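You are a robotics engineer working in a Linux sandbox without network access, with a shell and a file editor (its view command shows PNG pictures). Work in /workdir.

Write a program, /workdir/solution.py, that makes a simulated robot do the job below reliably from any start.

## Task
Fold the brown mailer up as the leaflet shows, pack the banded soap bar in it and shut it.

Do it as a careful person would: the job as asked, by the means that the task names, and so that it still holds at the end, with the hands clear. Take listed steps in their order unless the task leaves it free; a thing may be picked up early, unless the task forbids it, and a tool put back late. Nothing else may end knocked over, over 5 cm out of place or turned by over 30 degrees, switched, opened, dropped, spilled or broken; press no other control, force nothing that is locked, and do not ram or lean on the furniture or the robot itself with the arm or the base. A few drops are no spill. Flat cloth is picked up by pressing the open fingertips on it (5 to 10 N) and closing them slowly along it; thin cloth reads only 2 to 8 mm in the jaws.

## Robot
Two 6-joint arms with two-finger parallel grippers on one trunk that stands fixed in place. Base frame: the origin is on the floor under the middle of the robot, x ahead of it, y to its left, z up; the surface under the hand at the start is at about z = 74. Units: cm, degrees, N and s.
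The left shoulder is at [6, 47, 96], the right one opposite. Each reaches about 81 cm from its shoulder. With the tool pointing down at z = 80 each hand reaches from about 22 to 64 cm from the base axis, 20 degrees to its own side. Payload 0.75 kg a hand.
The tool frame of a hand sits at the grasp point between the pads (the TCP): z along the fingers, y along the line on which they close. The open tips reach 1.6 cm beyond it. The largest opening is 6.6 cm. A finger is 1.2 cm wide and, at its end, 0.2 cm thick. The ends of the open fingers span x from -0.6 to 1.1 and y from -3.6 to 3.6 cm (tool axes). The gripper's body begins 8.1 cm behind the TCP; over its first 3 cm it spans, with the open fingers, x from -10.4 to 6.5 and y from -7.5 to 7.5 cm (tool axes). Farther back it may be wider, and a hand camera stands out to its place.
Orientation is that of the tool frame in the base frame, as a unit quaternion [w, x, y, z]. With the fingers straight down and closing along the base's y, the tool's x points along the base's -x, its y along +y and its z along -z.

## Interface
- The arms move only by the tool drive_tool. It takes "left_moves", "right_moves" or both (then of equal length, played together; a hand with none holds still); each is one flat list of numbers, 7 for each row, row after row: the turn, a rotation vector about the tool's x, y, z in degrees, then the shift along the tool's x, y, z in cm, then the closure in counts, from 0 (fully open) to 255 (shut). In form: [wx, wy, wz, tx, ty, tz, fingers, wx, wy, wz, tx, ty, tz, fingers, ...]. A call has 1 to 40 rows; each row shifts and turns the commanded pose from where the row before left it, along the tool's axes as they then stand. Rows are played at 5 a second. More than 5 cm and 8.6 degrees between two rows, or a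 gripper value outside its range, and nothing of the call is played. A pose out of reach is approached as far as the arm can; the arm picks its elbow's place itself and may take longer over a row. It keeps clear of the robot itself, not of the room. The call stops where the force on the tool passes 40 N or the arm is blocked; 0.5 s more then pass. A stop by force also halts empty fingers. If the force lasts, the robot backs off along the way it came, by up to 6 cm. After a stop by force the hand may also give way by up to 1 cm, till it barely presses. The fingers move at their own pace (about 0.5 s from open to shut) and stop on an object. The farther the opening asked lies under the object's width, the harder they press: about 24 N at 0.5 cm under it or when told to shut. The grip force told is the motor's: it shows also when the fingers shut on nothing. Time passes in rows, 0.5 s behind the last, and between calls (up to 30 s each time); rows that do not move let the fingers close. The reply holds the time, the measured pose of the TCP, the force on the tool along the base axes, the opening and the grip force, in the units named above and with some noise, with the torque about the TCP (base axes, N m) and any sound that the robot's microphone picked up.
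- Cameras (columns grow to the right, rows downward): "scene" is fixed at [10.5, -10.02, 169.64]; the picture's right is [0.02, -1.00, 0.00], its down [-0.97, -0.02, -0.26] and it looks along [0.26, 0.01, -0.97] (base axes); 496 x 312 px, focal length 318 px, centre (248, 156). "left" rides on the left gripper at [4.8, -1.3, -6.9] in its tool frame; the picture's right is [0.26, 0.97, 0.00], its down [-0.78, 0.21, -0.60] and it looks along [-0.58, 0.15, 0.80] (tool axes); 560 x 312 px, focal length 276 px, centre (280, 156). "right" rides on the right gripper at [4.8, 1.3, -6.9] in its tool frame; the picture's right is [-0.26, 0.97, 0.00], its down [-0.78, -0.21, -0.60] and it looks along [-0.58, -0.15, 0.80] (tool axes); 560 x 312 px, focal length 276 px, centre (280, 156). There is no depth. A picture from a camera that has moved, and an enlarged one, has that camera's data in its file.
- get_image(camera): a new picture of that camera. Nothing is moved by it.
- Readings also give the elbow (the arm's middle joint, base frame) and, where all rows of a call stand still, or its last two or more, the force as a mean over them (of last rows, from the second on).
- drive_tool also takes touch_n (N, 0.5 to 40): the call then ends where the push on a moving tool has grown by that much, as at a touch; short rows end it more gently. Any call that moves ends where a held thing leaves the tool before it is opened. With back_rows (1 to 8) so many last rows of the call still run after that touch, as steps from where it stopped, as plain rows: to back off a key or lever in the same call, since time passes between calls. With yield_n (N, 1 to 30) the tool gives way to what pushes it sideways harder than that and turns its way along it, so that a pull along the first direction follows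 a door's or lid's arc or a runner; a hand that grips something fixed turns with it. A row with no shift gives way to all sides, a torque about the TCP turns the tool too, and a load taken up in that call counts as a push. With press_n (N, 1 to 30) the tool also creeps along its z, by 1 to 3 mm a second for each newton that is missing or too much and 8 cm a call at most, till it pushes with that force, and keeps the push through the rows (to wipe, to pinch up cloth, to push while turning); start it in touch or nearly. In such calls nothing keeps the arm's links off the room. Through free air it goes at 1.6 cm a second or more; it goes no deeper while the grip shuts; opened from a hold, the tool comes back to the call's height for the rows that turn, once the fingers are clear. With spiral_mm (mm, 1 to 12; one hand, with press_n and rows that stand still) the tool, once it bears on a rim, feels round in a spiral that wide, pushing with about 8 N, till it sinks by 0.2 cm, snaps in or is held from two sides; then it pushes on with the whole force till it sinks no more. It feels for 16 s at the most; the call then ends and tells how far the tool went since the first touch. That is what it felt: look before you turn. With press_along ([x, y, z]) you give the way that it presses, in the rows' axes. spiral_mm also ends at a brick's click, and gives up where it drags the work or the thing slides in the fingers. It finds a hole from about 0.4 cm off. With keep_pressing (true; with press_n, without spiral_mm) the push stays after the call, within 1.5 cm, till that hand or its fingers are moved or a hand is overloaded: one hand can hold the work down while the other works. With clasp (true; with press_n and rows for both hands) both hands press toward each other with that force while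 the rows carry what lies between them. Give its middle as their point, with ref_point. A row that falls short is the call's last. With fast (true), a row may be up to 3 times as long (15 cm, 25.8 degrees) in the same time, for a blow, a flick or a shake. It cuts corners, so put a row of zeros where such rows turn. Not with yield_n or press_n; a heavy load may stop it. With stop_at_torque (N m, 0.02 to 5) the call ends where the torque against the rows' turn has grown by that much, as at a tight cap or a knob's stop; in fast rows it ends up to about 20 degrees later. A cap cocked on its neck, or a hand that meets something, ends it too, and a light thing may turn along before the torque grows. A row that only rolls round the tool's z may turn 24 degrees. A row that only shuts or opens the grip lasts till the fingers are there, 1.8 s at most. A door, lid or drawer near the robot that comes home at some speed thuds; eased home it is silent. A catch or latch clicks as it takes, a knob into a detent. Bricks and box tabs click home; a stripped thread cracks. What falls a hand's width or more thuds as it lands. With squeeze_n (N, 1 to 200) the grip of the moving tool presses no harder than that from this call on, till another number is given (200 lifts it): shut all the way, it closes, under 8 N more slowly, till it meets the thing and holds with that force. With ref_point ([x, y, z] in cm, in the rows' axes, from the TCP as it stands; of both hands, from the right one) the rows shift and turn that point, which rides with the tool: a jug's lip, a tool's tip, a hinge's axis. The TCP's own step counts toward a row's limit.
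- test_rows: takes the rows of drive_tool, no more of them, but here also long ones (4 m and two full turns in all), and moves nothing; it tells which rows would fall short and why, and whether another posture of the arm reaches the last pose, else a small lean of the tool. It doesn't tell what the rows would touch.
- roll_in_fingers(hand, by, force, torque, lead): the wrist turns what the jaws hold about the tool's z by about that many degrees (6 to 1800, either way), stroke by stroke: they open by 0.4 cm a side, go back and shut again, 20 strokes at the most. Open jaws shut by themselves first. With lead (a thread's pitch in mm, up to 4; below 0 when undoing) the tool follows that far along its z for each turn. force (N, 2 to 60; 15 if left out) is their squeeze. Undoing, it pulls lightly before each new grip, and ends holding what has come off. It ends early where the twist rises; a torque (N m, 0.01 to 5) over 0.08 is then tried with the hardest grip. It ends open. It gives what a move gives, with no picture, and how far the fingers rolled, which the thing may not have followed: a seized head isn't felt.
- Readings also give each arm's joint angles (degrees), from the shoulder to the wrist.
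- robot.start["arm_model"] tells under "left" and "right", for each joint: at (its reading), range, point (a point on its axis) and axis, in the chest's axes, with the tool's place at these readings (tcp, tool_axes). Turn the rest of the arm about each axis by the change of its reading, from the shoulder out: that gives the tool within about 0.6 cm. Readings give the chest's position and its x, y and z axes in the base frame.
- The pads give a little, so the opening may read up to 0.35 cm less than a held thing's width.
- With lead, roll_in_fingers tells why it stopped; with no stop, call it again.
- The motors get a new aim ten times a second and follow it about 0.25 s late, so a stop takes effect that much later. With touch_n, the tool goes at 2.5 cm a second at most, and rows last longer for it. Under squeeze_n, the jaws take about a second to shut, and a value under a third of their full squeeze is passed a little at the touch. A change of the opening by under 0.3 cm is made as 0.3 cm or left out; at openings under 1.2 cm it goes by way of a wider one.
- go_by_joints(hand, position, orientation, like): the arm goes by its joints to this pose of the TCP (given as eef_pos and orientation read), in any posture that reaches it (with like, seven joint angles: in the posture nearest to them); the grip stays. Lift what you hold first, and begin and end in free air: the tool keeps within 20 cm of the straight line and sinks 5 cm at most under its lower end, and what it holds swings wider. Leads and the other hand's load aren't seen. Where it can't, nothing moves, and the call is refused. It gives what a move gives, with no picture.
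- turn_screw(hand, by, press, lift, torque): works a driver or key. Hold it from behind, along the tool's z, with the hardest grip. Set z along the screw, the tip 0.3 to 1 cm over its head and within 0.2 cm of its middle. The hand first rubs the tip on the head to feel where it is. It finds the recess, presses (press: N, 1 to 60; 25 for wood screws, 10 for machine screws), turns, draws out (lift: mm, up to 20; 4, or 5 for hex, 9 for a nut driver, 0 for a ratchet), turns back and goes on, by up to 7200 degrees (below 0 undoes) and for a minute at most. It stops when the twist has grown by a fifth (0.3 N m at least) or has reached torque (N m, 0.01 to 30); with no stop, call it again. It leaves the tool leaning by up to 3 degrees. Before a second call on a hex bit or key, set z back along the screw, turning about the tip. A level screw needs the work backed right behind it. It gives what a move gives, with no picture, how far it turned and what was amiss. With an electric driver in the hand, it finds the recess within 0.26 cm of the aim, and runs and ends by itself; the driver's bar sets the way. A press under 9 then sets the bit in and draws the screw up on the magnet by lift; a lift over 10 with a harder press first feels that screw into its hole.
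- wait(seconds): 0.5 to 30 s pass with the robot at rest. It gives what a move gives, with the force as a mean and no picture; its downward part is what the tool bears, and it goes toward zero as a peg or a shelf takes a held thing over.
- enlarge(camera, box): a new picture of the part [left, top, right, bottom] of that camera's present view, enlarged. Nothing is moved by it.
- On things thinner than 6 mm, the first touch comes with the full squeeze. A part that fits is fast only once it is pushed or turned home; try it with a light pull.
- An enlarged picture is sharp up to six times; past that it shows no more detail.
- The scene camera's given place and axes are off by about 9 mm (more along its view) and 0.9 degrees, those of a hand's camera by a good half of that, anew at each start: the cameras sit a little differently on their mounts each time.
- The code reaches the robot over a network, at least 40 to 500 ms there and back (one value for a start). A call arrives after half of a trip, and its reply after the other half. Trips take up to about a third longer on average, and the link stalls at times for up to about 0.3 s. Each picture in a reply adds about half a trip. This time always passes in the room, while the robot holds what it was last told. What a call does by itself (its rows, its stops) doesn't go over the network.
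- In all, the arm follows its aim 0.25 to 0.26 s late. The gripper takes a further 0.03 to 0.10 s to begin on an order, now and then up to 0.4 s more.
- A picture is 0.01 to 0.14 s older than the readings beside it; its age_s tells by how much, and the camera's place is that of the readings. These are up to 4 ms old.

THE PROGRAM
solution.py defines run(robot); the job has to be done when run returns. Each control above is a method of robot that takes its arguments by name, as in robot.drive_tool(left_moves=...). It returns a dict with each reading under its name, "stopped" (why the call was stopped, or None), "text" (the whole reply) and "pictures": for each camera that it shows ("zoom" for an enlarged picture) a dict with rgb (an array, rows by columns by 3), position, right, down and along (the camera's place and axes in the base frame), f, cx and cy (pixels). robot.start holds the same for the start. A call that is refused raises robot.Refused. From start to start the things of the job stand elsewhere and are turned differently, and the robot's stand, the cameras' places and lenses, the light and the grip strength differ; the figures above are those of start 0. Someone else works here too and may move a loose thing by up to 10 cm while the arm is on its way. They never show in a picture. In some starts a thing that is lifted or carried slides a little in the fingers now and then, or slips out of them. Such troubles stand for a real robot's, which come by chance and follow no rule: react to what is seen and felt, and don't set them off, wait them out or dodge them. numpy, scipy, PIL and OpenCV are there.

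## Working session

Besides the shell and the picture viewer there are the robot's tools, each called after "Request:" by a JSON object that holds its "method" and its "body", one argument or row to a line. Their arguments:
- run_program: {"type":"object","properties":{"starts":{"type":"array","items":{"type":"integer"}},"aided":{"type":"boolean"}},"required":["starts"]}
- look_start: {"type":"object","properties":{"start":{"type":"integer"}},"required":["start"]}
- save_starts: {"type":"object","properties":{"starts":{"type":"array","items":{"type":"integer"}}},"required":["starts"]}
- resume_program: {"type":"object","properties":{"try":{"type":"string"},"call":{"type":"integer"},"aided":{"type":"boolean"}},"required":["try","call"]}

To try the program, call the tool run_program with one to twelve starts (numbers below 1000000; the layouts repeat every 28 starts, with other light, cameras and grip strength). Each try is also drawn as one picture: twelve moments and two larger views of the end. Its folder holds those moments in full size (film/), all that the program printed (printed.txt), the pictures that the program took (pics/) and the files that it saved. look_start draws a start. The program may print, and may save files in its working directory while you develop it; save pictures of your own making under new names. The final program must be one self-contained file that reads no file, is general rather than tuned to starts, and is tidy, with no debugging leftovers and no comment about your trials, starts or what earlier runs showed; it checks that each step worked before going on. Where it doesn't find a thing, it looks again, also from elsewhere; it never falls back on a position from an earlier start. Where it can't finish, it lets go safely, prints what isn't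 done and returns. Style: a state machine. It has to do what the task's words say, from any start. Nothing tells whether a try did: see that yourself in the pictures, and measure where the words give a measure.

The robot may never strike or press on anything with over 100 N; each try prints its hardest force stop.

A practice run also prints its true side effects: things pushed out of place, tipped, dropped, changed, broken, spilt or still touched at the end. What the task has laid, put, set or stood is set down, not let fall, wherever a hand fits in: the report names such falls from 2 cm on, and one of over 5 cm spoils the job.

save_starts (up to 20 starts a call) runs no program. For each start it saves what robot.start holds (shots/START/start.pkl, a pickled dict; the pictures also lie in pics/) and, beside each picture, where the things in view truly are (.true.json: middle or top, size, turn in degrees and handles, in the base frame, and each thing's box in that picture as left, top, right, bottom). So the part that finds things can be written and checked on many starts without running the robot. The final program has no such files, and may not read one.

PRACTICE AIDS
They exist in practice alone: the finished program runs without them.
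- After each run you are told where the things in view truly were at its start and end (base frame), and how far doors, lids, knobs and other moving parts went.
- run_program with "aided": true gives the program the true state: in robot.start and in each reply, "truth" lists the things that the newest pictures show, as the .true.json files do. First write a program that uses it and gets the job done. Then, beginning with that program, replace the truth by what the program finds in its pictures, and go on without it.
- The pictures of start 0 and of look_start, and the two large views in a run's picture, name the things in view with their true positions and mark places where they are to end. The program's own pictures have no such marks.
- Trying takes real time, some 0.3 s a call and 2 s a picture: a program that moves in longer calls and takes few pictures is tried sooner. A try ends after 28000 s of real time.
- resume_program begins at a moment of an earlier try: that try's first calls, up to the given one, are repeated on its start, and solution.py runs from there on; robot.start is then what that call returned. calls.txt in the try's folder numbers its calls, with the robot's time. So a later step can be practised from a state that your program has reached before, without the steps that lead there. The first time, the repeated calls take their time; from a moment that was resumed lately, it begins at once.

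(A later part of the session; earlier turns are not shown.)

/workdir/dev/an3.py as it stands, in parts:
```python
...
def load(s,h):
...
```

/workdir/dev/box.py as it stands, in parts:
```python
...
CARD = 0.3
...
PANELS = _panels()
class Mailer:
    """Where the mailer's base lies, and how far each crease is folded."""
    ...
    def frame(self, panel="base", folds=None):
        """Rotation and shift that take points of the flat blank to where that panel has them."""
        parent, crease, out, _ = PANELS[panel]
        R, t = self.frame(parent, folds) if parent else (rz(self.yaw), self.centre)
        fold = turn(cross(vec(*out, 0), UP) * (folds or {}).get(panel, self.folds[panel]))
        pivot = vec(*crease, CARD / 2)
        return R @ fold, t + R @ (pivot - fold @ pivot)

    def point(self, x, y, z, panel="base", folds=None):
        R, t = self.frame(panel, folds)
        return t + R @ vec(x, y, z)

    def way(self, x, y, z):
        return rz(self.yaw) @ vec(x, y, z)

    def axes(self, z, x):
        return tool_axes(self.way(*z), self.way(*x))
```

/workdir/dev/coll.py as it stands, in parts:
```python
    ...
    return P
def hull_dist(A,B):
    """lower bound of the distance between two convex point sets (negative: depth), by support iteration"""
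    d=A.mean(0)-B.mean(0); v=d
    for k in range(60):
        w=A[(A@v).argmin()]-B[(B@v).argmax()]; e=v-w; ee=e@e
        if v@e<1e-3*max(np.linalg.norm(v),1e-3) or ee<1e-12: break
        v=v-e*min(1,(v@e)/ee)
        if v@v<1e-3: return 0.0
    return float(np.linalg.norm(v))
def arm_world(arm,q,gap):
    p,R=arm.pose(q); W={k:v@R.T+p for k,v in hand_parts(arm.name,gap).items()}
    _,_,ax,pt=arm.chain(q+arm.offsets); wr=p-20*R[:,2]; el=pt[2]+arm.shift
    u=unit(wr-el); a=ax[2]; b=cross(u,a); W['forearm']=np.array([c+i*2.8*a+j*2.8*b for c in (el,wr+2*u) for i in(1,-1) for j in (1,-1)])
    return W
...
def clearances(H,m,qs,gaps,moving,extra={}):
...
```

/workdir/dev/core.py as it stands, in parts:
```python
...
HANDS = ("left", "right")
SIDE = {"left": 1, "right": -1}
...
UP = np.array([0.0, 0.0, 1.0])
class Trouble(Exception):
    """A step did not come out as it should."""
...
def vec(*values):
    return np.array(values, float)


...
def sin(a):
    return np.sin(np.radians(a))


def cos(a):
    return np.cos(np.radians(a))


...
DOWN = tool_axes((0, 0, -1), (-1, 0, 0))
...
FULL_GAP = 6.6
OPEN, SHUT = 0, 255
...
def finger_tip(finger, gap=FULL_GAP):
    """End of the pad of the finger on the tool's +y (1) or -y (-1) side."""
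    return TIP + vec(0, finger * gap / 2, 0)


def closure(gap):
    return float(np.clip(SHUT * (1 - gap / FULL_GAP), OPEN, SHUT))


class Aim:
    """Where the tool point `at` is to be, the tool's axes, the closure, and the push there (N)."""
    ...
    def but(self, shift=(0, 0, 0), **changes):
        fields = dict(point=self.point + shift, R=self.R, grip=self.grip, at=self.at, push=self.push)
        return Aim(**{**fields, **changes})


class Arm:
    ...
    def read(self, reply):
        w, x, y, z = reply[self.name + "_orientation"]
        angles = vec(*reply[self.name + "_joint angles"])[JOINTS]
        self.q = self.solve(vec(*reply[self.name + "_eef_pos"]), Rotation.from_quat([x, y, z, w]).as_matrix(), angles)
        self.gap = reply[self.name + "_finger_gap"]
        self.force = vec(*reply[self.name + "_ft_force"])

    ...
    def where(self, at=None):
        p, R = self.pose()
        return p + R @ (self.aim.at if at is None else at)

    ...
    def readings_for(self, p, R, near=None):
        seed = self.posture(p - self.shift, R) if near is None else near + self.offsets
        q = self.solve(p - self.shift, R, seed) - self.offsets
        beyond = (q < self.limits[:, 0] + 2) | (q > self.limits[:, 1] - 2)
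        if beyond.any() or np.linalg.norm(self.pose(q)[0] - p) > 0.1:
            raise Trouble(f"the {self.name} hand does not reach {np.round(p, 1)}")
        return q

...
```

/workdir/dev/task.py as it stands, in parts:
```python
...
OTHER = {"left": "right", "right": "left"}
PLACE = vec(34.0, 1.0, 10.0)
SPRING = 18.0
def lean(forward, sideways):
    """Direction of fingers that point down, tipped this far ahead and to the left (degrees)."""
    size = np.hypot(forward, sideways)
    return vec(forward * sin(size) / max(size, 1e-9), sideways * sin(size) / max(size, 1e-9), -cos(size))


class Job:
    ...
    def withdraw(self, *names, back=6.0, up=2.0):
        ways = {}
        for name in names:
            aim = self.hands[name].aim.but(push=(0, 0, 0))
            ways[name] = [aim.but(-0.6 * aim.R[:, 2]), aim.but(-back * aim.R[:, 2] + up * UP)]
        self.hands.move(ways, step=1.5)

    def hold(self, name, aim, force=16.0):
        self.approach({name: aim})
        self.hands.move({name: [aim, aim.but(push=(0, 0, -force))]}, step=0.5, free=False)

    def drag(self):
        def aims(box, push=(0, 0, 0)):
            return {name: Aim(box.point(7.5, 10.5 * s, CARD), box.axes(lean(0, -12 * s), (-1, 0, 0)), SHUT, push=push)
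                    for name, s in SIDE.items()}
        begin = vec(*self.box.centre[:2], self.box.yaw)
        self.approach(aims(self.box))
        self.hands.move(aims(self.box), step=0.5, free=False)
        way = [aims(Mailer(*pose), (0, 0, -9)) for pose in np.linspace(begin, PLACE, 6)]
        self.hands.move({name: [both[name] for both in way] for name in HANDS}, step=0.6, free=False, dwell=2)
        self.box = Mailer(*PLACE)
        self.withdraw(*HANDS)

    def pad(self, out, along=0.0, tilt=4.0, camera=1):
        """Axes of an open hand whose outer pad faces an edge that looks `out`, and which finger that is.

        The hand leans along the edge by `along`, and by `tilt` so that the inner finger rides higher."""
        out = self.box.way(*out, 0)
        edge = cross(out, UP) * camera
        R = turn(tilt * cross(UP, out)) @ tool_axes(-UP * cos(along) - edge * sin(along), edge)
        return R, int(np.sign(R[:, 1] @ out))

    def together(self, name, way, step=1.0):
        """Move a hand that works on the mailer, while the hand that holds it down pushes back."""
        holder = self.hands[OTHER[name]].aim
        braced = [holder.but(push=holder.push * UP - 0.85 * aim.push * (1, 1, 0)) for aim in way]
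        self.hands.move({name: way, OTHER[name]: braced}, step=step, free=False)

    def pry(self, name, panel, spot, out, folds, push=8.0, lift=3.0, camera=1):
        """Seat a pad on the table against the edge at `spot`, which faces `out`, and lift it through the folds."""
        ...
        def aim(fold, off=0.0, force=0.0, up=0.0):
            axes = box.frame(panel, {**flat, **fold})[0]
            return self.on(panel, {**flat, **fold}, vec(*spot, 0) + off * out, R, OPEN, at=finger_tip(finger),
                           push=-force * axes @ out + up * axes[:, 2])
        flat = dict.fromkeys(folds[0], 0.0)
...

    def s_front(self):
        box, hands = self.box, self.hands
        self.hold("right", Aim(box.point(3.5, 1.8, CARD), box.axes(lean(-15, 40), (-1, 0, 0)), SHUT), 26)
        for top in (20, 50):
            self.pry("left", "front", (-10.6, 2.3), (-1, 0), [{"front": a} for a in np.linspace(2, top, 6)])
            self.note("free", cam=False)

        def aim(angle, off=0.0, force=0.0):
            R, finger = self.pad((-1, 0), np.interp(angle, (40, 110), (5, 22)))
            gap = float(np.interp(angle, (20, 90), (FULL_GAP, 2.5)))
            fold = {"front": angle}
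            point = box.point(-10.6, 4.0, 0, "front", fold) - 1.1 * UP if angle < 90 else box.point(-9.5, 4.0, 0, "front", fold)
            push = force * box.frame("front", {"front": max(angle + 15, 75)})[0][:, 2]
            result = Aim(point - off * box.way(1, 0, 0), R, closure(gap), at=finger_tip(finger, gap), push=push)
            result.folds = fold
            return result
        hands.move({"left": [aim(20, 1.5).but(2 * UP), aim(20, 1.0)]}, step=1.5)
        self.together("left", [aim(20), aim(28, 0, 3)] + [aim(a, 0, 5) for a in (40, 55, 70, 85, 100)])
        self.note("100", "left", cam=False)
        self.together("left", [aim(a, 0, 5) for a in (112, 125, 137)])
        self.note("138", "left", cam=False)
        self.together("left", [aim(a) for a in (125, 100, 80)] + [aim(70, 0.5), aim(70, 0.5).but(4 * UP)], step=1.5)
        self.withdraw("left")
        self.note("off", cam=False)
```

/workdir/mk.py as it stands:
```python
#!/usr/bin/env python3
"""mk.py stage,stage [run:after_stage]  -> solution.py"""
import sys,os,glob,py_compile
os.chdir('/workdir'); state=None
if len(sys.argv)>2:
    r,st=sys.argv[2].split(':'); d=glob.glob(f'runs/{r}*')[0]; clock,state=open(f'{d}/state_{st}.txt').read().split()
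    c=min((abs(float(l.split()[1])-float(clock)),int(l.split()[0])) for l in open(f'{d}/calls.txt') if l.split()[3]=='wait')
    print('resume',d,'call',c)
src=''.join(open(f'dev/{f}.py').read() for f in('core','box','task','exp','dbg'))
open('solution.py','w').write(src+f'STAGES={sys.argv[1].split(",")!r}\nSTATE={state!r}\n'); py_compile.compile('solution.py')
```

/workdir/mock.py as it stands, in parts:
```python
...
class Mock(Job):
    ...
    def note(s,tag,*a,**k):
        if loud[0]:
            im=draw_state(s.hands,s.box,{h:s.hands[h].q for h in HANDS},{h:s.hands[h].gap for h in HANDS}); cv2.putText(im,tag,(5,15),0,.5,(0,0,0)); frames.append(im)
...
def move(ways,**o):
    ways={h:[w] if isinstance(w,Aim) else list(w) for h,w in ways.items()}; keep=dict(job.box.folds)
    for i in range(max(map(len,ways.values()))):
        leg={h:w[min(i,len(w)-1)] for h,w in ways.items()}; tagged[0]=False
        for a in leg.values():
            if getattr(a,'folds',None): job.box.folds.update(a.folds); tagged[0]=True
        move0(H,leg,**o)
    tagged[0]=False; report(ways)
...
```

```bash
cd /workdir; cat > dev/scan.py <<'E'
import pickle,itertools,sys
exec(''.join(open(f'/workdir/dev/{f}.py').read() for f in('core','box','task','coll')))
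np.set_printoptions(precision=0,suppress=True,linewidth=200)
class Rob:
    start=pickle.load(open('/workdir/shots/5/start.pkl','rb'))
job=Job(Rob()); H=job.hands; job.box=b=Mailer(*PLACE)
def qs_of(name,aim):
    q=H[name].readings_for(aim.tcp,aim.R)
    if not(14<q[4]<122 and abs(q[5])<165 and abs(q[3])<160 and q[2]>26): raise Trouble('posture')
    return q
def worst(aims,folds={},extra={},skip=()):
    b.folds=dict.fromkeys(PANELS,0.); b.folds.update(folds)
    q={h:qs_of(h,a) for h,a in aims.items()}
    for h in HANDS:
        if h not in q: q[h]=H[h].readings_for(vec(32,2+28*SIDE[h],92),DOWN)
    c=clearances(H,b,q,{h:FULL_GAP*(1-aims[h].grip/255) if h in aims else 6.6 for h in HANDS},list(aims),extra)
    c={k:v for k,v in c.items() if not any(x in k for x in skip)}
    k=min(c,key=c.get); return c[k],k
E
cat > /tmp/a.py <<'E'
exec(open('/workdir/dev/scan.py').read())
res=[]
for X,f,s,az,grip in itertools.product((0.,),(-35,-28,-20,-10),(20,28,35,42),range(0,360,30),(SHUT,)):
    if np.hypot(f,s)>46: continue
    h=Aim(b.point(X,1.8,CARD),b.axes(lean(f,s),(cos(az),sin(az),0)),grip)
    try:
        w=(9,'')
        for a in (0,25,50):
            R,fi=job.pad((-1,0)); l=Aim(b.point(-10.6,2.3,0,'front',{'front':a}),R,OPEN,at=finger_tip(fi))
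            w=min(w,worst({'left':l,'right':h},{'front':a},skip=('/front',)))
            if w[0]<0.3: break
        res.append((w,X,f,s,az))
    except Trouble: pass
for r in sorted(res,reverse=True)[:8]: print(r)
E
time python3 /tmp/a.py
```

```text
((0.5845989733583645, 'l.finger+1/r.cam'), 0.0, -20, 28, 120)
((np.float64(0.532497853869657), 'r.dummy/table'), 0.0, -28, 28, 120)
((np.float64(0.43265181695973354), 'r.dummy/table'), 0.0, -20, 35, 120)
((0.3465456442316535, 'l.finger+1/r.rail'), 0.0, -20, 35, 90)
((0.2990802590660781, 'l.rail/r.rail'), 0.0, -10, 42, 180)
((0.2915866562142918, 'l.finger+1/r.cam'), 0.0, -28, 35, 180)
((0.21493369275208937, 'l.finger+1/r.cam'), 0.0, -20, 35, 180)
((0.1933912411949798, 'l.rail/r.motor'), 0.0, -20, 20, 120)
real	0m3.491s
user	0m3.450s
sys	0m0.116s
```

```bash
cd /workdir; sed -i 's/R,OPEN,at=finger_tip(fi)/R,closure(4),at=finger_tip(fi,4)/' /tmp/a.py; python3 /tmp/a.py
```

```text
((1.8027937326007442, 'l.rail/r.cam'), 0.0, -20, 28, 120)
((1.0075963323416186, 'l.rail/r.cam'), 0.0, -28, 35, 180)
((0.976957236492378, 'l.rail/r.rail'), 0.0, -20, 20, 120)
((0.774403800107546, 'l.rail/r.rail'), 0.0, -28, 35, 210)
((0.642551009425909, 'l.rail/r.rail'), 0.0, -28, 28, 210)
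((0.622632887192044, 'l.finger+1/r.cam'), 0.0, -20, 35, 180)
((0.6012132602708508, 'l.rail/r.rail'), 0.0, -28, 35, 90)
((0.5478541244623603, 'l.rail/r.rail'), 0.0, -28, 35, 60)
```

```bash
cd /workdir; python3 - <<'E'
s=open('dev/task.py').read()
s=s.replace('''R, OPEN, at=finger_tip(finger),
                           push=-force * axes''','''R, closure(4.0), at=finger_tip(finger, 4.0),
                           push=-force * axes''')
s=s.replace('box.point(3.5, 1.8, CARD), box.axes(lean(-15, 40), (-1, 0, 0)), SHUT), 26)','box.point(-0.3, 2.0, CARD), box.axes(lean(-20, 28), (-0.5, 0.87, 0)), SHUT), 20)')
s=s.replace('''            self.note("free", cam=False)

        def aim(angle''','''            self.note("free", cam=False)
        self.withdraw("right", back=2.0, up=1.0)
        self.hold("right", Aim(box.point(3.5, 2.0, CARD), box.axes(lean(-20, 28), (-0.5, 0.87, 0)), SHUT), 20)

        def aim(angle''')
s=s.replace('(FULL_GAP, 2.5)','(4.0, 2.0)')
open('dev/task.py','w').write(s)
E
./mock.py drag,front front | cut -c1-170; ./mk.py front 032:drag
```

```text
front
  approach:30<hold:41 r q2=60..65 
  hold:42<s_front:105 r q2=66..66 
  s_front:116 l  l.finger+1/front=0.2
  together:69<s_front:117 lr q2=29..66 
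  together:69<s_front:119 lr q2=29..66 
  together:69<s_front:121 lr q2=27..66 
rows 198
resume runs/032_start5 call (0.0, 27)
```

Request:
{"method": "resume_program", "body": {
  "try": "runs/032_start5",
  "call": 27,
  "aided": true
}}

```text
start 5: the program crashed; ended at 97 s after 31 calls; force stops 0; side effects: none; picture: runs/041_start5/film.png
truly, at the start (base frame, cm): brown mailer middle [32.4, -4.2, 74.1], turned -85.0 degrees; banded soap bar middle [46.8, -27.5, 75.5], turned 14.0 degrees; brown mailer inside top [32.8, -4.1, 74.3], turned -85.0 degrees; brown mailer left outer wall middle [31.4, 7.4, 74.1], turned to -0.0 degrees (shut 90.0, open 0.0); brown mailer left wall top middle [31.1, 10.5, 74.1], turned to -0.0 degrees (shut 90.0, open 0.0); brown mailer left back ear middle [39.2, 7.2, 74.1], turned to 0.0 degrees (shut 90.0, open 0.0); brown mailer left inner wall middle [30.8, 13.5, 74.1], turned to -0.0 degrees (shut 90.0, open 0.0); brown mailer left front ear middle [23.7, 5.9, 74.1], turned to -0.0 degrees (shut 90.0, open 0.0); guest soap middle [44.8, -37.0, 76.7], turned -93.0 degrees; brown mailer back wall middle [40.3, -3.5, 74.1], turned to -0.0 degrees (shut 90.0, open 0.0); guest soap middle [38.8, -37.0, 76.7], turned -88.0 degrees; brown mailer left lid wing middle [47.2, 6.8, 74.1], turned to 0.0 degrees (shut 90.0, open 0.0); brown mailer front wall middle [24.5, -4.8, 74.1], turned to 0.0 degrees (shut 90.0, open 0.0); guest soap middle [32.8, -37.0, 76.7], turned -92.0 degrees; brown mailer lid middle [48.0, -2.8, 74.1], turned to -0.0 degrees (shut 90.0, open 0.0); brown mailer right inner wall middle [33.9, -21.8, 74.1], turned to -0.0 degrees (shut 90.0, open 0.0)
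truly, at the end (base frame, cm): brown mailer middle [38.3, -1.6, 74.2], turned -79.0 degrees; banded soap bar middle [46.8, -27.5, 75.5], turned 14.0 degrees; brown mailer inside top [38.7, -1.6, 74.3], turned -79.0 degrees; brown mailer back wall middle [46.0, -0.1, 74.2], turned to -0.0 degrees (shut 90.0, open 0.0); brown mailer front wall middle [30.6, -3.2, 74.2], turned to 0.1 degrees (shut 90.0, open 0.0); brown mailer lid middle [53.6, 1.4, 74.2], turned to -0.0 degrees (shut 90.0, open 0.0); brown mailer right outer wall middle [40.6, -13.0, 74.2], turned to 0.0 degrees (shut 90.0, open 0.0); brown mailer right lid wing middle [55.6, -8.1, 74.2], turned to 0.0 degrees (shut 90.0, open 0.0); brown mailer left front ear middle [28.5, 7.3, 74.2], turned to 0.0 degrees (shut 90.0, open 0.0); brown mailer right wall top middle [41.2, -16.0, 74.2], turned to 0.0 degrees (shut 90.0, open 0.0); brown mailer left back ear middle [43.8, 10.4, 74.2], turned to 0.0 degrees (shut 90.0, open 0.0); brown mailer left lid wing middle [51.8, 10.9, 74.2], turned to 0.0 degrees (shut 90.0, open 0.0); brown mailer right inner wall middle [41.8, -19.0, 74.2], turned to -0.0 degrees (shut 90.0, open 0.0); brown mailer left outer wall middle [36.0, 9.7, 74.2], turned to 0.0 degrees (shut 90.0, open 0.0); brown mailer right front ear middle [32.8, -13.7, 74.2], turned to 0.0 degrees (shut 90.0, open 0.0); brown mailer tuck flap middle [60.8, 2.9, 74.1], turned to 0.0 degrees (shut 90.0, open 0.0)
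truly, parts that move: brown mailer left outer wall turns from 90 (shut) to 0 (open) degrees: -0 at the start, -0 to 0.1 on the way, 0 at the end; brown mailer left wall top turns from 90 (shut) to 0 (open) degrees: -0 at the start, -0 to -0 on the way, -0 at the end; brown mailer left back ear turns from 90 (shut) to 0 (open) degrees: 0 at the start, 0 to 0 on the way, 0 at the end; brown mailer left inner wall turns from 90 (shut) to 0 (open) degrees: -0 at the start, -0 to -0 on the way, -0 at the end; brown mailer left front ear turns from 90 (shut) to 0 (open) degrees: -0 at the start, -0 to -0 on the way, 0 at the end; brown mailer back wall turns from 90 (shut) to 0 (open) degrees: -0 at the start, -0 to -0 on the way, -0 at the end; brown mailer left lid wing turns from 90 (shut) to 0 (open) degrees: 0 at the start, 0 to 0 on the way, 0 at the end; brown mailer front wall turns from 90 (shut) to 0 (open) degrees: 0 at the start, 0 to 0.1 on the way, 0.1 at the end
Traceback (most recent call last):
  File "solution.py", line 595, in run
    getattr(job,'s_'+name)(); job.save(name)
    ~~~~~~~~~~~~~~~~~~~~~~^^
  File "solution.py", line 518, in s_front
    self.hold("right", Aim(box.point(3.5, 2.0, CARD), box.axes(lean(-20, 28), (-0.5, 0.87, 0)), SHUT), 20)
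    ~~~~~~~~~^^^^^^^^^^^^^^^^^^^^^^^^^^^^^^^^^^^^^^^^^^^^^^^^^^^^^^^^^^^^^^^^^^^^^^^^^^^^^^^^^^^^^^^^^^^^^
  File "solution.py", line 454, in hold
    self.approach({name: aim})
    ~~~~~~~~~~~~~^^^^^^^^^^^^^
  File "solution.py", line 443, in approach
    self.hands.move({name: aim.but(-near * aim.R[:, 2]) for name, aim in aims.items()}, step=1.5)
    ~~~~~~~~~~~~~~~^^^^^^^^^^^^^^^^^^^^^^^^^^^^^^^^^^^^^^^^^^^^^^^^^^^^^^^^^^^^^^^^^^^^^^^^^^^^^^
  File "solution.py", line 321, in move
    self._follow(*self._trace(ways, step), free, dwell, **options)
                  ~~~~~~~~~~~^^^^^^^^^^^^
  File "solution.py", line 254, in _trace
    q[name] = self[name].readings_for(begin + (b.point - begin) * f - R @ b.at, R, q[name])
              ~~~~~~~~~~~~~~~~~~~~~~~^^^^^^^^^^^^^^^^^^^^^^^^^^^^^^^^^^^^^^^^^^^^^^^^^^^^^^
  File "solution.py", line 207, in readings_for
    raise Trouble(f"the {self.name} hand does not reach {np.round(p, 1)}")
<run_path>.Trouble: the right hand does not reach [38.5  1.4 76.2]
```

```bash
cd /workdir; cat runs/041_start5/out.txt
```

```text
   pried l miss [0.41 0.07 1.66] F [ 3. -8. -3.] gap 4.17
[4] pried M [34.3  0.2] 12.0 (0, 74.1) 
[5] free M [34.4  0.2] 12.0 (0, 74.1) 
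   pried l miss [-0.63 -0.7   1.9 ] F [-3. 10.  3.] gap 4.17
[6] pried M [34.6  0.2] 12.0 (0, 74.1) 
[7] free M [36.9 -0.7] 11.0 (0, 74.1) 
```

```bash
cd /workdir; python3 - <<'E'
s=open('dev/coll.py').read()
a=s.index('def hull_dist'); b=s.index('def arm_world')
s=s[:a]+'''from scipy.optimize import nnls
def hull_dist(A,B):
    D=(A[:,None]-B[None]).reshape(-1,3); lam,_=nnls(np.vstack([D.T,np.full(len(D),1e3)]),np.array([0,0,0,1e3]))
    return float(np.linalg.norm(lam@D/lam.sum()))
'''+s[b:]
open('dev/coll.py','w').write(s)
E
./mock.py drag,front front | cut -c1-170; ls runs/041_start5/film | tail -3; python3 - <<'E'
import json,glob
for s in range(14):
    for f in glob.glob(f'/workdir/shots/{s}/pics/*.true.json'):
        for t in json.load(open(f))['things']:
            if not t['name'].startswith(('brown','guest','banded')): print(s,t)
E
```

```text
front
  approach:30<pry:83 l  l.rail/beam=0.7
  together:69<pry:87 lr  l.rail/beam=0.0
  together:69<pry:89 lr  l.rail/beam=0.0 l.finger-1/front=0.0
  together:69<pry:91 lr  l.finger-1/front=0.0
  pry:85<s_front:102 l  l.finger+1/front=0.1 l.rail/beam=0.5
  together:69<pry:87 lr  l.rail/beam=0.0
  together:69<pry:89 lr  l.rail/beam=0.0 l.finger-1/front=0.0
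  together:69<pry:91 lr  l.finger-1/front=0.0
  approach:30<hold:41 r q2=60..65 
  hold:42<s_front:105 r q2=66..66 
  s_front:116 l  l.finger+1/front=0.0 l.rail/beam=0.3
  together:69<s_front:117 lr q2=29..66 l.finger-1/front=0.0 l.finger+1/front=0.2 l.rail/beam=0.3
  together:69<s_front:119 lr q2=29..66 l.finger-1/front=0.0
  together:69<s_front:121 lr q2=27..66 l.finger-1/front=0.0
rows 198
09_92s.png
10_92s.png
11_97s.png
1 {'name': 'washcloth', 'centre': [34.1, -57.7, 76.0], 'corners': [[41.8, -66.8, 76.7], [41.6, -57.4, 75.2], [29.1, -45.0, 74.7], [20.9, -59.0, 75.4]], 'top_z': 79.8, 'own_corners': [[35.4, -57.5, 74.5], [42.8, -65.9, 74.5], [22.0, -57.0, 74.5], [34.5, -43.8, 74.6]], 'lies_open': 0.4, 'box': [311, 298, 339, 312]}
1 {'name': 'washcloth', 'centre': [34.1, -57.7, 76.0], 'corners': [[41.8, -66.8, 76.7], [41.6, -57.4, 75.2], [29.1, -45.0, 74.7], [20.9, -59.0, 75.4]], 'top_z': 79.8, 'own_corners': [[35.4, -57.5, 74.5], [42.8, -65.9, 74.5], [22.0, -57.0, 74.5], [34.5, -43.8, 74.6]], 'lies_open': 0.4, 'box': [63, 0, 200, 55]}
1 {'name': 'washcloth', 'centre': [34.1, -57.7, 76.0], 'corners': [[41.8, -66.8, 76.7], [41.6, -57.4, 75.2], [29.1, -45.0, 74.7], [20.9, -59.0, 75.4]], 'top_z': 79.8, 'own_corners': [[35.4, -57.5, 74.5], [42.8, -65.9, 74.5], [22.0, -57.0, 74.5], [34.5, -43.8, 74.6]], 'lies_open': 0.4}
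```

```bash
cd /workdir; cat > /tmp/r.py <<'E'
import pickle,numpy as np,cv2
ims=[]
for s in (0,1,2,3,5,6,8,9,10,11,12,13):
    c=pickle.load(open(f'/workdir/shots/{s}/start.pkl','rb'))['pictures']['scene']
    xs=np.arange(75,45,-0.25); ys=np.arange(35,-35,-0.25); X,Y=np.meshgrid(xs,ys,indexing='ij')
    P=np.stack([X,Y,0*X+74],-1)-np.array(c['position']); d=P@c['along']
    im=cv2.remap(c['rgb'],(c['cx']+c['f']*(P@c['right'])/d-.5).astype('f4'),(c['cy']+c['f']*(P@c['down'])/d-.5).astype('f4'),cv2.INTER_LINEAR).copy()
    for x in (60,65): cv2.line(im,(0,int((75-x)*4)),(279,int((75-x)*4)),(255,0,0),1)
    cv2.putText(im,str(s),(3,14),0,.5,(255,255,0)); ims.append(im)
cv2.imwrite('/tmp/r.png',np.vstack([np.hstack(ims[i:i+4]) for i in (0,4,8)])[...,::-1])
E
python3 /tmp/r.py
```

```text
(no output)
```

View /tmp/r.png

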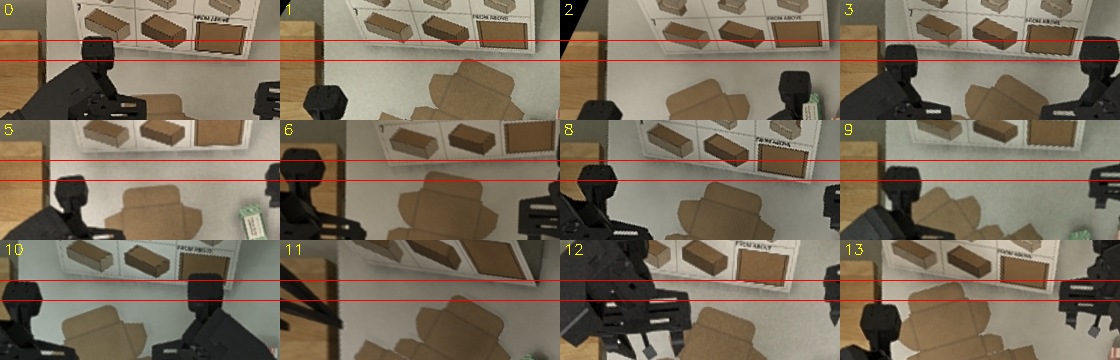

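```bash
cd /workdir; sed -i 's/PLACE = vec(34.0, 1.0, 10.0)/PLACE = vec(35.5, 1.0, 10.0)/' dev/task.py; cat > /tmp/a.py <<'E'
exec(open('/workdir/dev/scan.py').read())
for name,sg in (('left',1),('right',-1)):
  for gap,cam in ((4,1),(5,1),(4,-1)):
    res=[]
    for X,f,s,az in itertools.product((0.,),(-35,-28,-20,-10),(20,28,35,42),range(0,360,30)):
        if np.hypot(f,s)>46: continue
        h=Aim(b.point(X,1.8*sg,CARD),b.axes(lean(f,s*sg),(cos(az),sin(az)*sg,0)),SHUT)
        try:
            w=(9,'')
            for a in (0,25,50):
                R,fi=job.pad((-1,0),camera=sg*cam); l=Aim(b.point(-10.6,2.3*sg,0,'front',{'front':a}),R,closure(gap),at=finger_tip(fi,gap))
                w=min(w,worst({name:l,OTHER[name]:h},{'front':a},skip=('/front','beam')))
                if w[0]<0.2: break
            res.append((round(float(w[0]),1),w[1],f,s,az,int(qs_of(OTHER[name],h)[1])))
        except Trouble: pass
    print(name,gap,cam,*sorted(res,reverse=True)[:3],sep='\n   ')
E
time python3 /tmp/a.py
```

```text
left
   4
   1
   (1.8, 'l.rail/r.cam', -20, 28, 120, 60)
   (1.0, 'l.rail/r.cam', -28, 35, 180, 67)
   (0.8, 'l.rail/r.rail', -20, 20, 120, 64)
left
   5
   1
   (1.5, 'l.finger+1/r.motor', -20, 28, 120, 60)
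   (0.9, 'l.finger+1/r.cam', -28, 35, 180, 67)
   (0.6, 'l.rail/r.rail', -20, 20, 120, 64)
left
   4
   -1
right
   4
   1
   (1.8, 'l.cam/r.rail', -20, 28, 120, 50)
   (1.7, 'l.rail/r.rail', -35, 20, 210, 64)
   (1.5, 'l.dummy/r.rail', -35, 28, 300, 59)
right
   5
   1
   (1.5, 'l.motor/r.finger-1', -20, 28, 120, 50)
   (1.3, 'l.rail/r.rail', -35, 20, 210, 64)
   (1.2, 'l.rail/table', -35, 28, 210, 60)
right
   4
   -1
   (2.1, 'l.dummy/table', -28, 20, 120, 57)
   (1.8, 'l.cam/r.rail', -20, 28, 120, 50)
   (1.7, 'l.rail/r.rail', -35, 20, 210, 64)
real	0m14.718s
user	0m14.807s
sys	0m0.088s
```

```bash
cd /workdir; python3 - <<'E'
s=open('dev/task.py').read()
old=s[s.index("        self.box = Mailer(*PLACE)\n"):s.index("    def pad(self")]
new='''        lead = dict.fromkeys(HANDS, np.zeros(3))
        for _ in range(4):
            short = {name: (aim.point - self.hands[name].where()) * (1, 1, 0) for name, aim in way[-1].items()}
            if max(map(np.linalg.norm, short.values())) < 0.3:
                break
            lead = {name: lead[name] + short[name] for name in HANDS}
            self.hands.move({name: aim.but(lead[name]) for name, aim in way[-1].items()}, step=0.6, free=False, dwell=2)
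        self.hands.move(way[-1], free=False)
        self.box = Mailer(*PLACE)
        self.withdraw(*HANDS)

'''
s=s.replace(old,new)
i=s.index('    def s_front')
s=s[:i].replace("closure(4.0), at=finger_tip(finger, 4.0)","closure(5.0), at=finger_tip(finger, 5.0)")+'''    def s_front(self):
        box, hands = self.box, self.hands
        R = box.axes(lean(-20, -28), (-0.5, -0.87, 0))
        self.hold("left", Aim(box.point(-0.3, -2.0, CARD), R, SHUT), 20)
        for top in (20, 50):
            self.pry("right", "front", (-10.6, -2.3), (-1, 0), [{"front": a} for a in np.linspace(2, top, 6)], camera=-1)
            self.note("free", cam=False)
        self.withdraw("left", back=2.0, up=1.0)
        self.hold("left", Aim(box.point(3.2, -2.0, CARD), R, SHUT), 20)

        def aim(angle, off=0.0, force=0.0):
            R, finger = self.pad((-1, 0), np.interp(angle, (40, 110), (5, 20)), camera=-1)
            gap = float(np.interp(angle, (30, 100), (5.0, 2.5)))
            fold = {"front": angle}
            point = box.point(-10.6, -4.0, 0, "front", fold) - 1.1 * UP if angle < 90 else box.point(-9.5, -4.0, 0, "front", fold)
            push = force * box.frame("front", {"front": max(angle + 15, 75)})[0][:, 2]
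            result = Aim(point - off * box.way(1, 0, 0), R, closure(gap), at=finger_tip(finger, gap), push=push)
            result.folds = fold
            return result
        hands.move({"right": [aim(20, 1.0).but(2 * UP), aim(20, 0.8)]}, step=1.5)
        self.together("right", [aim(20), aim(28, 0, 3)] + [aim(a, 0, 5) for a in (40, 55, 70, 85, 100)])
        self.note("100", "right", cam=False)
        self.together("right", [aim(a, 0, 5) for a in (112, 125, 137)])
        self.note("138", "right", cam=False)
        self.together("right", [aim(a) for a in (125, 100, 80)] + [aim(70, 0.5), aim(70, 0.5).but(4 * UP)], step=1.5)
        self.withdraw("right")
        self.note("off", cam=False)
'''
open('dev/task.py','w').write(s)
E
./mock.py drag,front drag | cut -c1-170; ./mk.py drag,front
```

```text
drag
front
  together:77<pry:97 rl  r.finger+1/front=0.0
  together:77<pry:99 rl  r.finger+1/front=0.0
  together:77<pry:97 rl  r.finger+1/front=0.0 l.motor/r.finger-1=1.2
  together:77<pry:99 rl  r.finger+1/front=0.0 l.motor/r.finger-1=1.2
  together:77<s_front:126 rl  r.finger+1/front=0.0
  together:77<s_front:128 rl  r.finger+1/front=0.0 l.cam/r.finger-1=1.0
  together:77<s_front:130 rl  r.finger+1/front=0.0
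rows 204
```

Request:
{"method": "run_program", "body": {
  "starts": [5],
  "aided": true
}}

```text
start 5: the program ran to its end; ended at 105 s after 57 calls; force stops 0; side effects: order box is still touched; picture: runs/042_start5/film.png
truly, at the start (base frame, cm): brown mailer middle [32.4, -4.2, 74.1], turned -85.0 degrees; banded soap bar middle [46.8, -27.5, 75.5], turned 14.0 degrees; brown mailer inside top [32.8, -4.1, 74.3], turned -85.0 degrees; brown mailer left outer wall middle [31.4, 7.4, 74.1], turned to -0.0 degrees (shut 90.0, open 0.0); brown mailer left wall top middle [31.1, 10.5, 74.1], turned to -0.0 degrees (shut 90.0, open 0.0); brown mailer left back ear middle [39.2, 7.2, 74.1], turned to 0.0 degrees (shut 90.0, open 0.0); brown mailer left inner wall middle [30.8, 13.5, 74.1], turned to -0.0 degrees (shut 90.0, open 0.0); brown mailer left front ear middle [23.7, 5.9, 74.1], turned to -0.0 degrees (shut 90.0, open 0.0); guest soap middle [44.8, -37.0, 76.7], turned -93.0 degrees; brown mailer back wall middle [40.3, -3.5, 74.1], turned to -0.0 degrees (shut 90.0, open 0.0); guest soap middle [38.8, -37.0, 76.7], turned -88.0 degrees; brown mailer left lid wing middle [47.2, 6.8, 74.1], turned to 0.0 degrees (shut 90.0, open 0.0); brown mailer front wall middle [24.5, -4.8, 74.1], turned to 0.0 degrees (shut 90.0, open 0.0); guest soap middle [32.8, -37.0, 76.7], turned -92.0 degrees; brown mailer lid middle [48.0, -2.8, 74.1], turned to -0.0 degrees (shut 90.0, open 0.0); brown mailer right inner wall middle [33.9, -21.8, 74.1], turned to -0.0 degrees (shut 90.0, open 0.0)
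truly, at the end (base frame, cm): brown mailer middle [35.8, 0.3, 74.1], turned -78.0 degrees; banded soap bar middle [46.8, -27.5, 75.5], turned 14.0 degrees; brown mailer inside top [36.2, 0.4, 74.3], turned -78.0 degrees; brown mailer back wall middle [43.5, 2.0, 74.2], turned to 0.0 degrees (shut 90.0, open 0.0); brown mailer front wall middle [29.9, -0.9, 76.7], turned to 71.1 degrees (shut 90.0, open 0.0); brown mailer right back ear middle [45.5, -8.6, 74.2], turned to 0.0 degrees (shut 90.0, open 0.0); brown mailer lid middle [51.1, 3.5, 74.2], turned to -0.0 degrees (shut 90.0, open 0.0); brown mailer right outer wall middle [38.1, -11.0, 74.2], turned to 0.1 degrees (shut 90.0, open 0.0); brown mailer left back ear middle [41.2, 12.4, 74.2], turned to 0.0 degrees (shut 90.0, open 0.0); brown mailer left outer wall middle [33.4, 11.7, 74.2], turned to 0.0 degrees (shut 90.0, open 0.0); brown mailer right wall top middle [38.8, -14.0, 74.2], turned to -0.0 degrees (shut 90.0, open 0.0); brown mailer right lid wing middle [53.1, -5.9, 74.2], turned to 0.0 degrees (shut 90.0, open 0.0); brown mailer left front ear middle [27.7, 9.6, 76.6], turned to -1.0 degrees (shut 90.0, open 0.0); brown mailer left lid wing middle [49.2, 13.0, 74.2], turned to 0.0 degrees (shut 90.0, open 0.0); brown mailer left wall top middle [32.8, 14.7, 74.2], turned to -0.0 degrees (shut 90.0, open 0.0); brown mailer right inner wall middle [39.4, -17.0, 74.2], turned to -0.0 degrees (shut 90.0, open 0.0)
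truly, parts that move: brown mailer left outer wall turns from 90 (shut) to 0 (open) degrees: -0 at the start, -0 to 0.2 on the way, 0 at the end; brown mailer left wall top turns from 90 (shut) to 0 (open) degrees: -0 at the start, -0 to -0 on the way, -0 at the end; brown mailer left back ear turns from 90 (shut) to 0 (open) degrees: 0 at the start, 0 to 0 on the way, 0 at the end; brown mailer left inner wall turns from 90 (shut) to 0 (open) degrees: -0 at the start, -0 to -0 on the way, -0 at the end; brown mailer left front ear turns from 90 (shut) to 0 (open) degrees: -0 at the start, -1 to -0 on the way, -1 at the end; brown mailer back wall turns from 90 (shut) to 0 (open) degrees: -0 at the start, -0 to 1 on the way, 0 at the end; brown mailer left lid wing turns from 90 (shut) to 0 (open) degrees: 0 at the start, 0 to 0 on the way, 0 at the end; brown mailer front wall turns from 90 (shut) to 0 (open) degrees: 0 at the start, 0 to 134.6 on the way, 71.1 at the end
```

```bash
cd /workdir; cat runs/042_start5/out.txt
```

```text
[1] look M [32.4 -4.2] 5.0 (0, 74.1) 
[2] look M [35.6  0.6] 11.0 (0, 74.2) 
   pried r miss [-0.02  0.09 -0.54] F [-11.   2.  -5.] gap 5.1
[3] pried M [35.7  0.4] 11.0 (0, 74.1) front=14
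[4] free M [35.7  0.4] 11.0 (0, 74.1) 
   pried r miss [ 0.05  0.15 -0.05] F [-12.  -2.   5.] gap 5.07
[5] pried M [35.6  0.4] 11.0 (0, 74.1) front=50
[6] free M [35.6  0.4] 11.0 (0, 74.1) front=22
   100 r miss [ 0.3  -0.15 -0.11] F [-3.  2. -2.] gap 2.6
[7] 100 M [35.7  0.2] 11.0 (1, 74.2) front=101
   138 r miss [-0.07 -0.03  0.15] F [-3. -1.  4.] gap 2.6
[8] 138 M [35.8  0.3] 12.0 (0, 74.1) front=135
[9] off M [35.8  0.3] 12.0 (0, 74.1) front=71
```

```bash
cd /workdir; cat > /tmp/a.py <<'E'
exec(open('/workdir/dev/scan.py').read())
def pusher(a):
    R,fi=job.pad((1,0),20,camera=-1); f={'back':a}
    p=b.point(19.2,10.5,0,'left wing',f)-1.7*UP if a<90 else b.point(17.4,10.5,0,'left wing',f)
    return Aim(p,R,OPEN,at=finger_tip(fi))
for a in (10,30,60,90,115,140):
    print(a,worst({'left':pusher(a)},{'front':75,'back':a},skip=('/left wing',)),qs_of('left',pusher(a)))
for top,spots in ((95,((0.5,3),(-1.5,2))),(105,((-1.5,2),(-2.5,-2)))):
  for X,Y in spots:
    res=[]
    for f,s,az in itertools.product((10,20,28,35),(20,28,35,42),range(0,360,30)):
        if np.hypot(f,s)>46: continue
        h=Aim(b.point(X,Y,CARD),b.axes(lean(f,s),(cos(az),sin(az),0)),SHUT)
        try:
            w=(9,'')
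            for a in (top,60):
                w=min(w,worst({'left':pusher(a),'right':h},{'front':75,'back':a},skip=('/left wing',)))
                if w[0]<0.2: break
            res.append((round(float(w[0]),1),w[1],f,s,az,int(qs_of('right',h)[4])))
        except Trouble: pass
    print(top,X,Y,*sorted(res,reverse=True)[:2],sep='\n   ')
for s in (20,30,40):
  for az in (90,270):
    h=Aim(b.point(0,-13.6,CARD),b.axes(lean(0,s),(cos(az),sin(az),0)),OPEN)
    try: print(s,az,min(worst({'left':pusher(a),'right':h},{'front':75,'back':a},skip=('/left wing',)) for a in (60,90,115,140)),qs_of('right',h))
    except Trouble as e: print(s,az,e)
E
time python3 /tmp/a.py
```

```text
10 (1.8572373684736099, 'l.finger+1/lid') [ 31.  46.  78.  24.  47. -64.]
30 (1.8023976639458552, 'l.finger+1/lid') [ 32.  39.  82.  23.  50. -61.]
60 (1.7572244561541732, 'l.finger+1/lid') [ 36.  28.  91.  21.  51. -55.]
90 (1.7872936704394842, 'l.finger+1/lid') [ 43.  19. 102.  21.  47. -48.]
115 (2.100759915244647, 'l.finger+1/lid') [ 50.  15. 110.  20.  41. -44.]
140 (2.1370262197429373, 'l.finger+1/lid') [ 56.  16. 116.  22.  32. -41.]
95
   0.5
   3
   (0.3, 'r.rail/front', 28, 20, 270, 17)
   (0.3, 'r.rail/front', 20, 20, 0, 21)
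95
   -1.5
   2
   (0.0, 'r.rail/right wing', 10, 35, 90, 19)
   (0.0, 'r.rail/right front ear', 28, 20, 150, 14)
105
   -1.5
   2
   (0.0, 'r.rail/right wing', 10, 35, 240, 20)
   (0.0, 'r.rail/right wing', 10, 35, 90, 19)
105
   -2.5
   -2
   (0.0, 'r.rail/right wing', 10, 35, 240, 19)
   (0.0, 'r.rail/right wing', 10, 35, 120, 19)
20 90 (6.9297840951453236e-15, 'r.cam/right wing') [ 39.  36. 101.  31.  36.  95.]
20 270 (8.217818500486854e-15, 'r.finger+1/right wing') [ 40.  36. 100.  30.  37. -83.]
30 90 (1.3101866520279163e-14, 'r.finger+1/right back ear') [ 35.  37. 105.  51.  36.  73.]
30 270 (6.134384088576817e-14, 'r.finger-1/right back ear') [  36.   37.  104.   50.   36. -105.]
40 90 (0.08279247778119161, 'r.finger+1/right back ear') [ 31.  39. 108.  69.  40.  53.]
40 270 (5.978892546834957e-14, 'r.finger-1/right back ear') [  32.   38.  107.   68.   40. -125.]
real	0m7.148s
user	0m7.162s
sys	0m0.080s
```

```bash
cd /workdir; cat > /tmp/a.py <<'E'
exec(open('/workdir/dev/scan.py').read())
def pusher(a):
    R,fi=job.pad((1,0),20,camera=-1); f={'back':a}
    p=b.point(19.2,10.5,0,'left wing',f)-1.7*UP if a<90 else b.point(17.4,10.5,0,'left wing',f)
    return Aim(p,R,OPEN,at=finger_tip(fi))
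for top,spots in ((65,((0.5,2),)),(78,((0.5,2),(-1,1.5)))):
  for X,Y in spots:
    res=[]
    for f,s,az in itertools.product((-8,0,8,16),(20,28,35,42),range(0,360,20)):
        if np.hypot(f,s)>46: continue
        h=Aim(b.point(X,Y,CARD),b.axes(lean(f,s),(cos(az),sin(az),0)),SHUT)
        try:
            w=(9,'')
            for a in (top,10):
                w=min(w,worst({'left':pusher(a),'right':h},{'front':78,'back':a},skip=('/left wing',)))
                if w[0]<0.2: break
            res.append((round(float(w[0]),1),w[1],f,s,az,int(qs_of('right',h)[4])))
        except Trouble: pass
    print(top,X,Y,*sorted(res,reverse=True)[:3],sep='\n   ')
def tuck(a,L,Y):
    R,fi=job.pad((1,0),L,camera=-1); f={'back':a}
    p=b.point(25.45,Y,0,'tuck',f)-1.7*UP if a<90 else b.point(23.7,Y,0,'tuck',f)
    return Aim(p,R,OPEN,at=finger_tip(fi))
h=Aim(b.point(-2,-13.3,CARD),b.axes(lean(0,40),(-1,0,0)),SHUT); print(qs_of('right',h))
for L,Y in ((25,3),(35,3),(45,3)):
  for a in (30,40,60,90,115,140):
    try: print(L,a,worst({'left':tuck(a,L,Y),'right':h},{'front':78,'back':a},skip=('finger+1/tuck','finger-1/tuck')),qs_of('left',tuck(a,L,Y)))
    except Trouble as e: print(L,a,e)
E
time python3 /tmp/a.py
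```

```text
65
   0.5
   2
   (1.8, 'l.finger+1/lid', 0, 20, 340, 45)
   (1.8, 'l.finger+1/lid', 0, 20, 320, 46)
   (1.7, 'r.rail/front', 8, 28, 260, 28)
78
   0.5
   2
   (1.2, 'r.cam/lid', 8, 20, 0, 34)
   (1.0, 'r.cam/lid', 8, 28, 0, 27)
   (0.9, 'r.rail/front', 16, 20, 280, 25)
78
   -1
   1.5
   (1.4, 'r.finger+1/front', 8, 20, 280, 33)
   (1.2, 'r.rail/lid', 8, 20, 100, 32)
   (1.0, 'r.rail/front', 8, 28, 280, 25)
[ 33.  37. 111.  72.  39. -38.]
25 30 (1.7082498116616112, 'l.finger-1/lid') [ 33.  54.  48.  23.  65. -54.]
25 40 (2.4051848080671694, 'r.finger+1/right front ear') [ 34.  48.  54.  23.  64. -52.]
25 60 (2.4051848080671694, 'r.finger+1/right front ear') [ 38.  37.  66.  22.  62. -49.]
25 90 (2.4051848080671694, 'r.finger+1/right front ear') [ 48.  23.  84.  20.  55. -40.]
25 115 (1.2244472879932369, 'r.rail/right wing') [ 57.  17.  96.  18.  46. -33.]
25 140 (2.4051848080671694, 'r.finger+1/right front ear') [ 65.  18. 105.  17.  34. -26.]
35 30 (1.6331568251574768, 'l.finger-1/lid') [ 30.  49.  61.  36.  54. -66.]
35 40 (2.4051848080671694, 'r.finger+1/right front ear') [ 32.  44.  66.  35.  54. -64.]
35 60 (2.4051848080671694, 'r.finger+1/right front ear') [ 36.  32.  77.  34.  51. -60.]
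35 90 (2.4051848080671694, 'r.finger+1/right front ear') [ 46.  19.  94.  32.  44. -52.]
35 115 (1.2244472879932369, 'r.rail/right wing') [ 55.  14. 105.  32.  34. -46.]
35 140 (2.4051848080671694, 'r.finger+1/right front ear') [ 64.  15. 114.  36.  21. -45.]
45 30 (1.5667030806769007, 'l.finger-1/lid') [ 28.  47.  70.  53.  48. -82.]
45 40 (2.4051848080671694, 'r.finger+1/right front ear') [ 29.  42.  75.  52.  47. -80.]
45 60 (2.4051848080671694, 'r.finger+1/right front ear') [ 33.  30.  86.  51.  44. -77.]
45 90 (2.4051848080671694, 'r.finger+1/right front ear') [ 43.  17. 102.  52.  36. -72.]
45 115 (1.2244472879932369, 'r.rail/right wing') [ 53.  12. 114.  58.  25. -73.]
45 140 (2.4051848080671694, 'r.finger+1/right front ear') [ 63.  14. 122.  87.  15. -97.]
real	0m16.029s
user	0m16.109s
sys	0m0.080s
```

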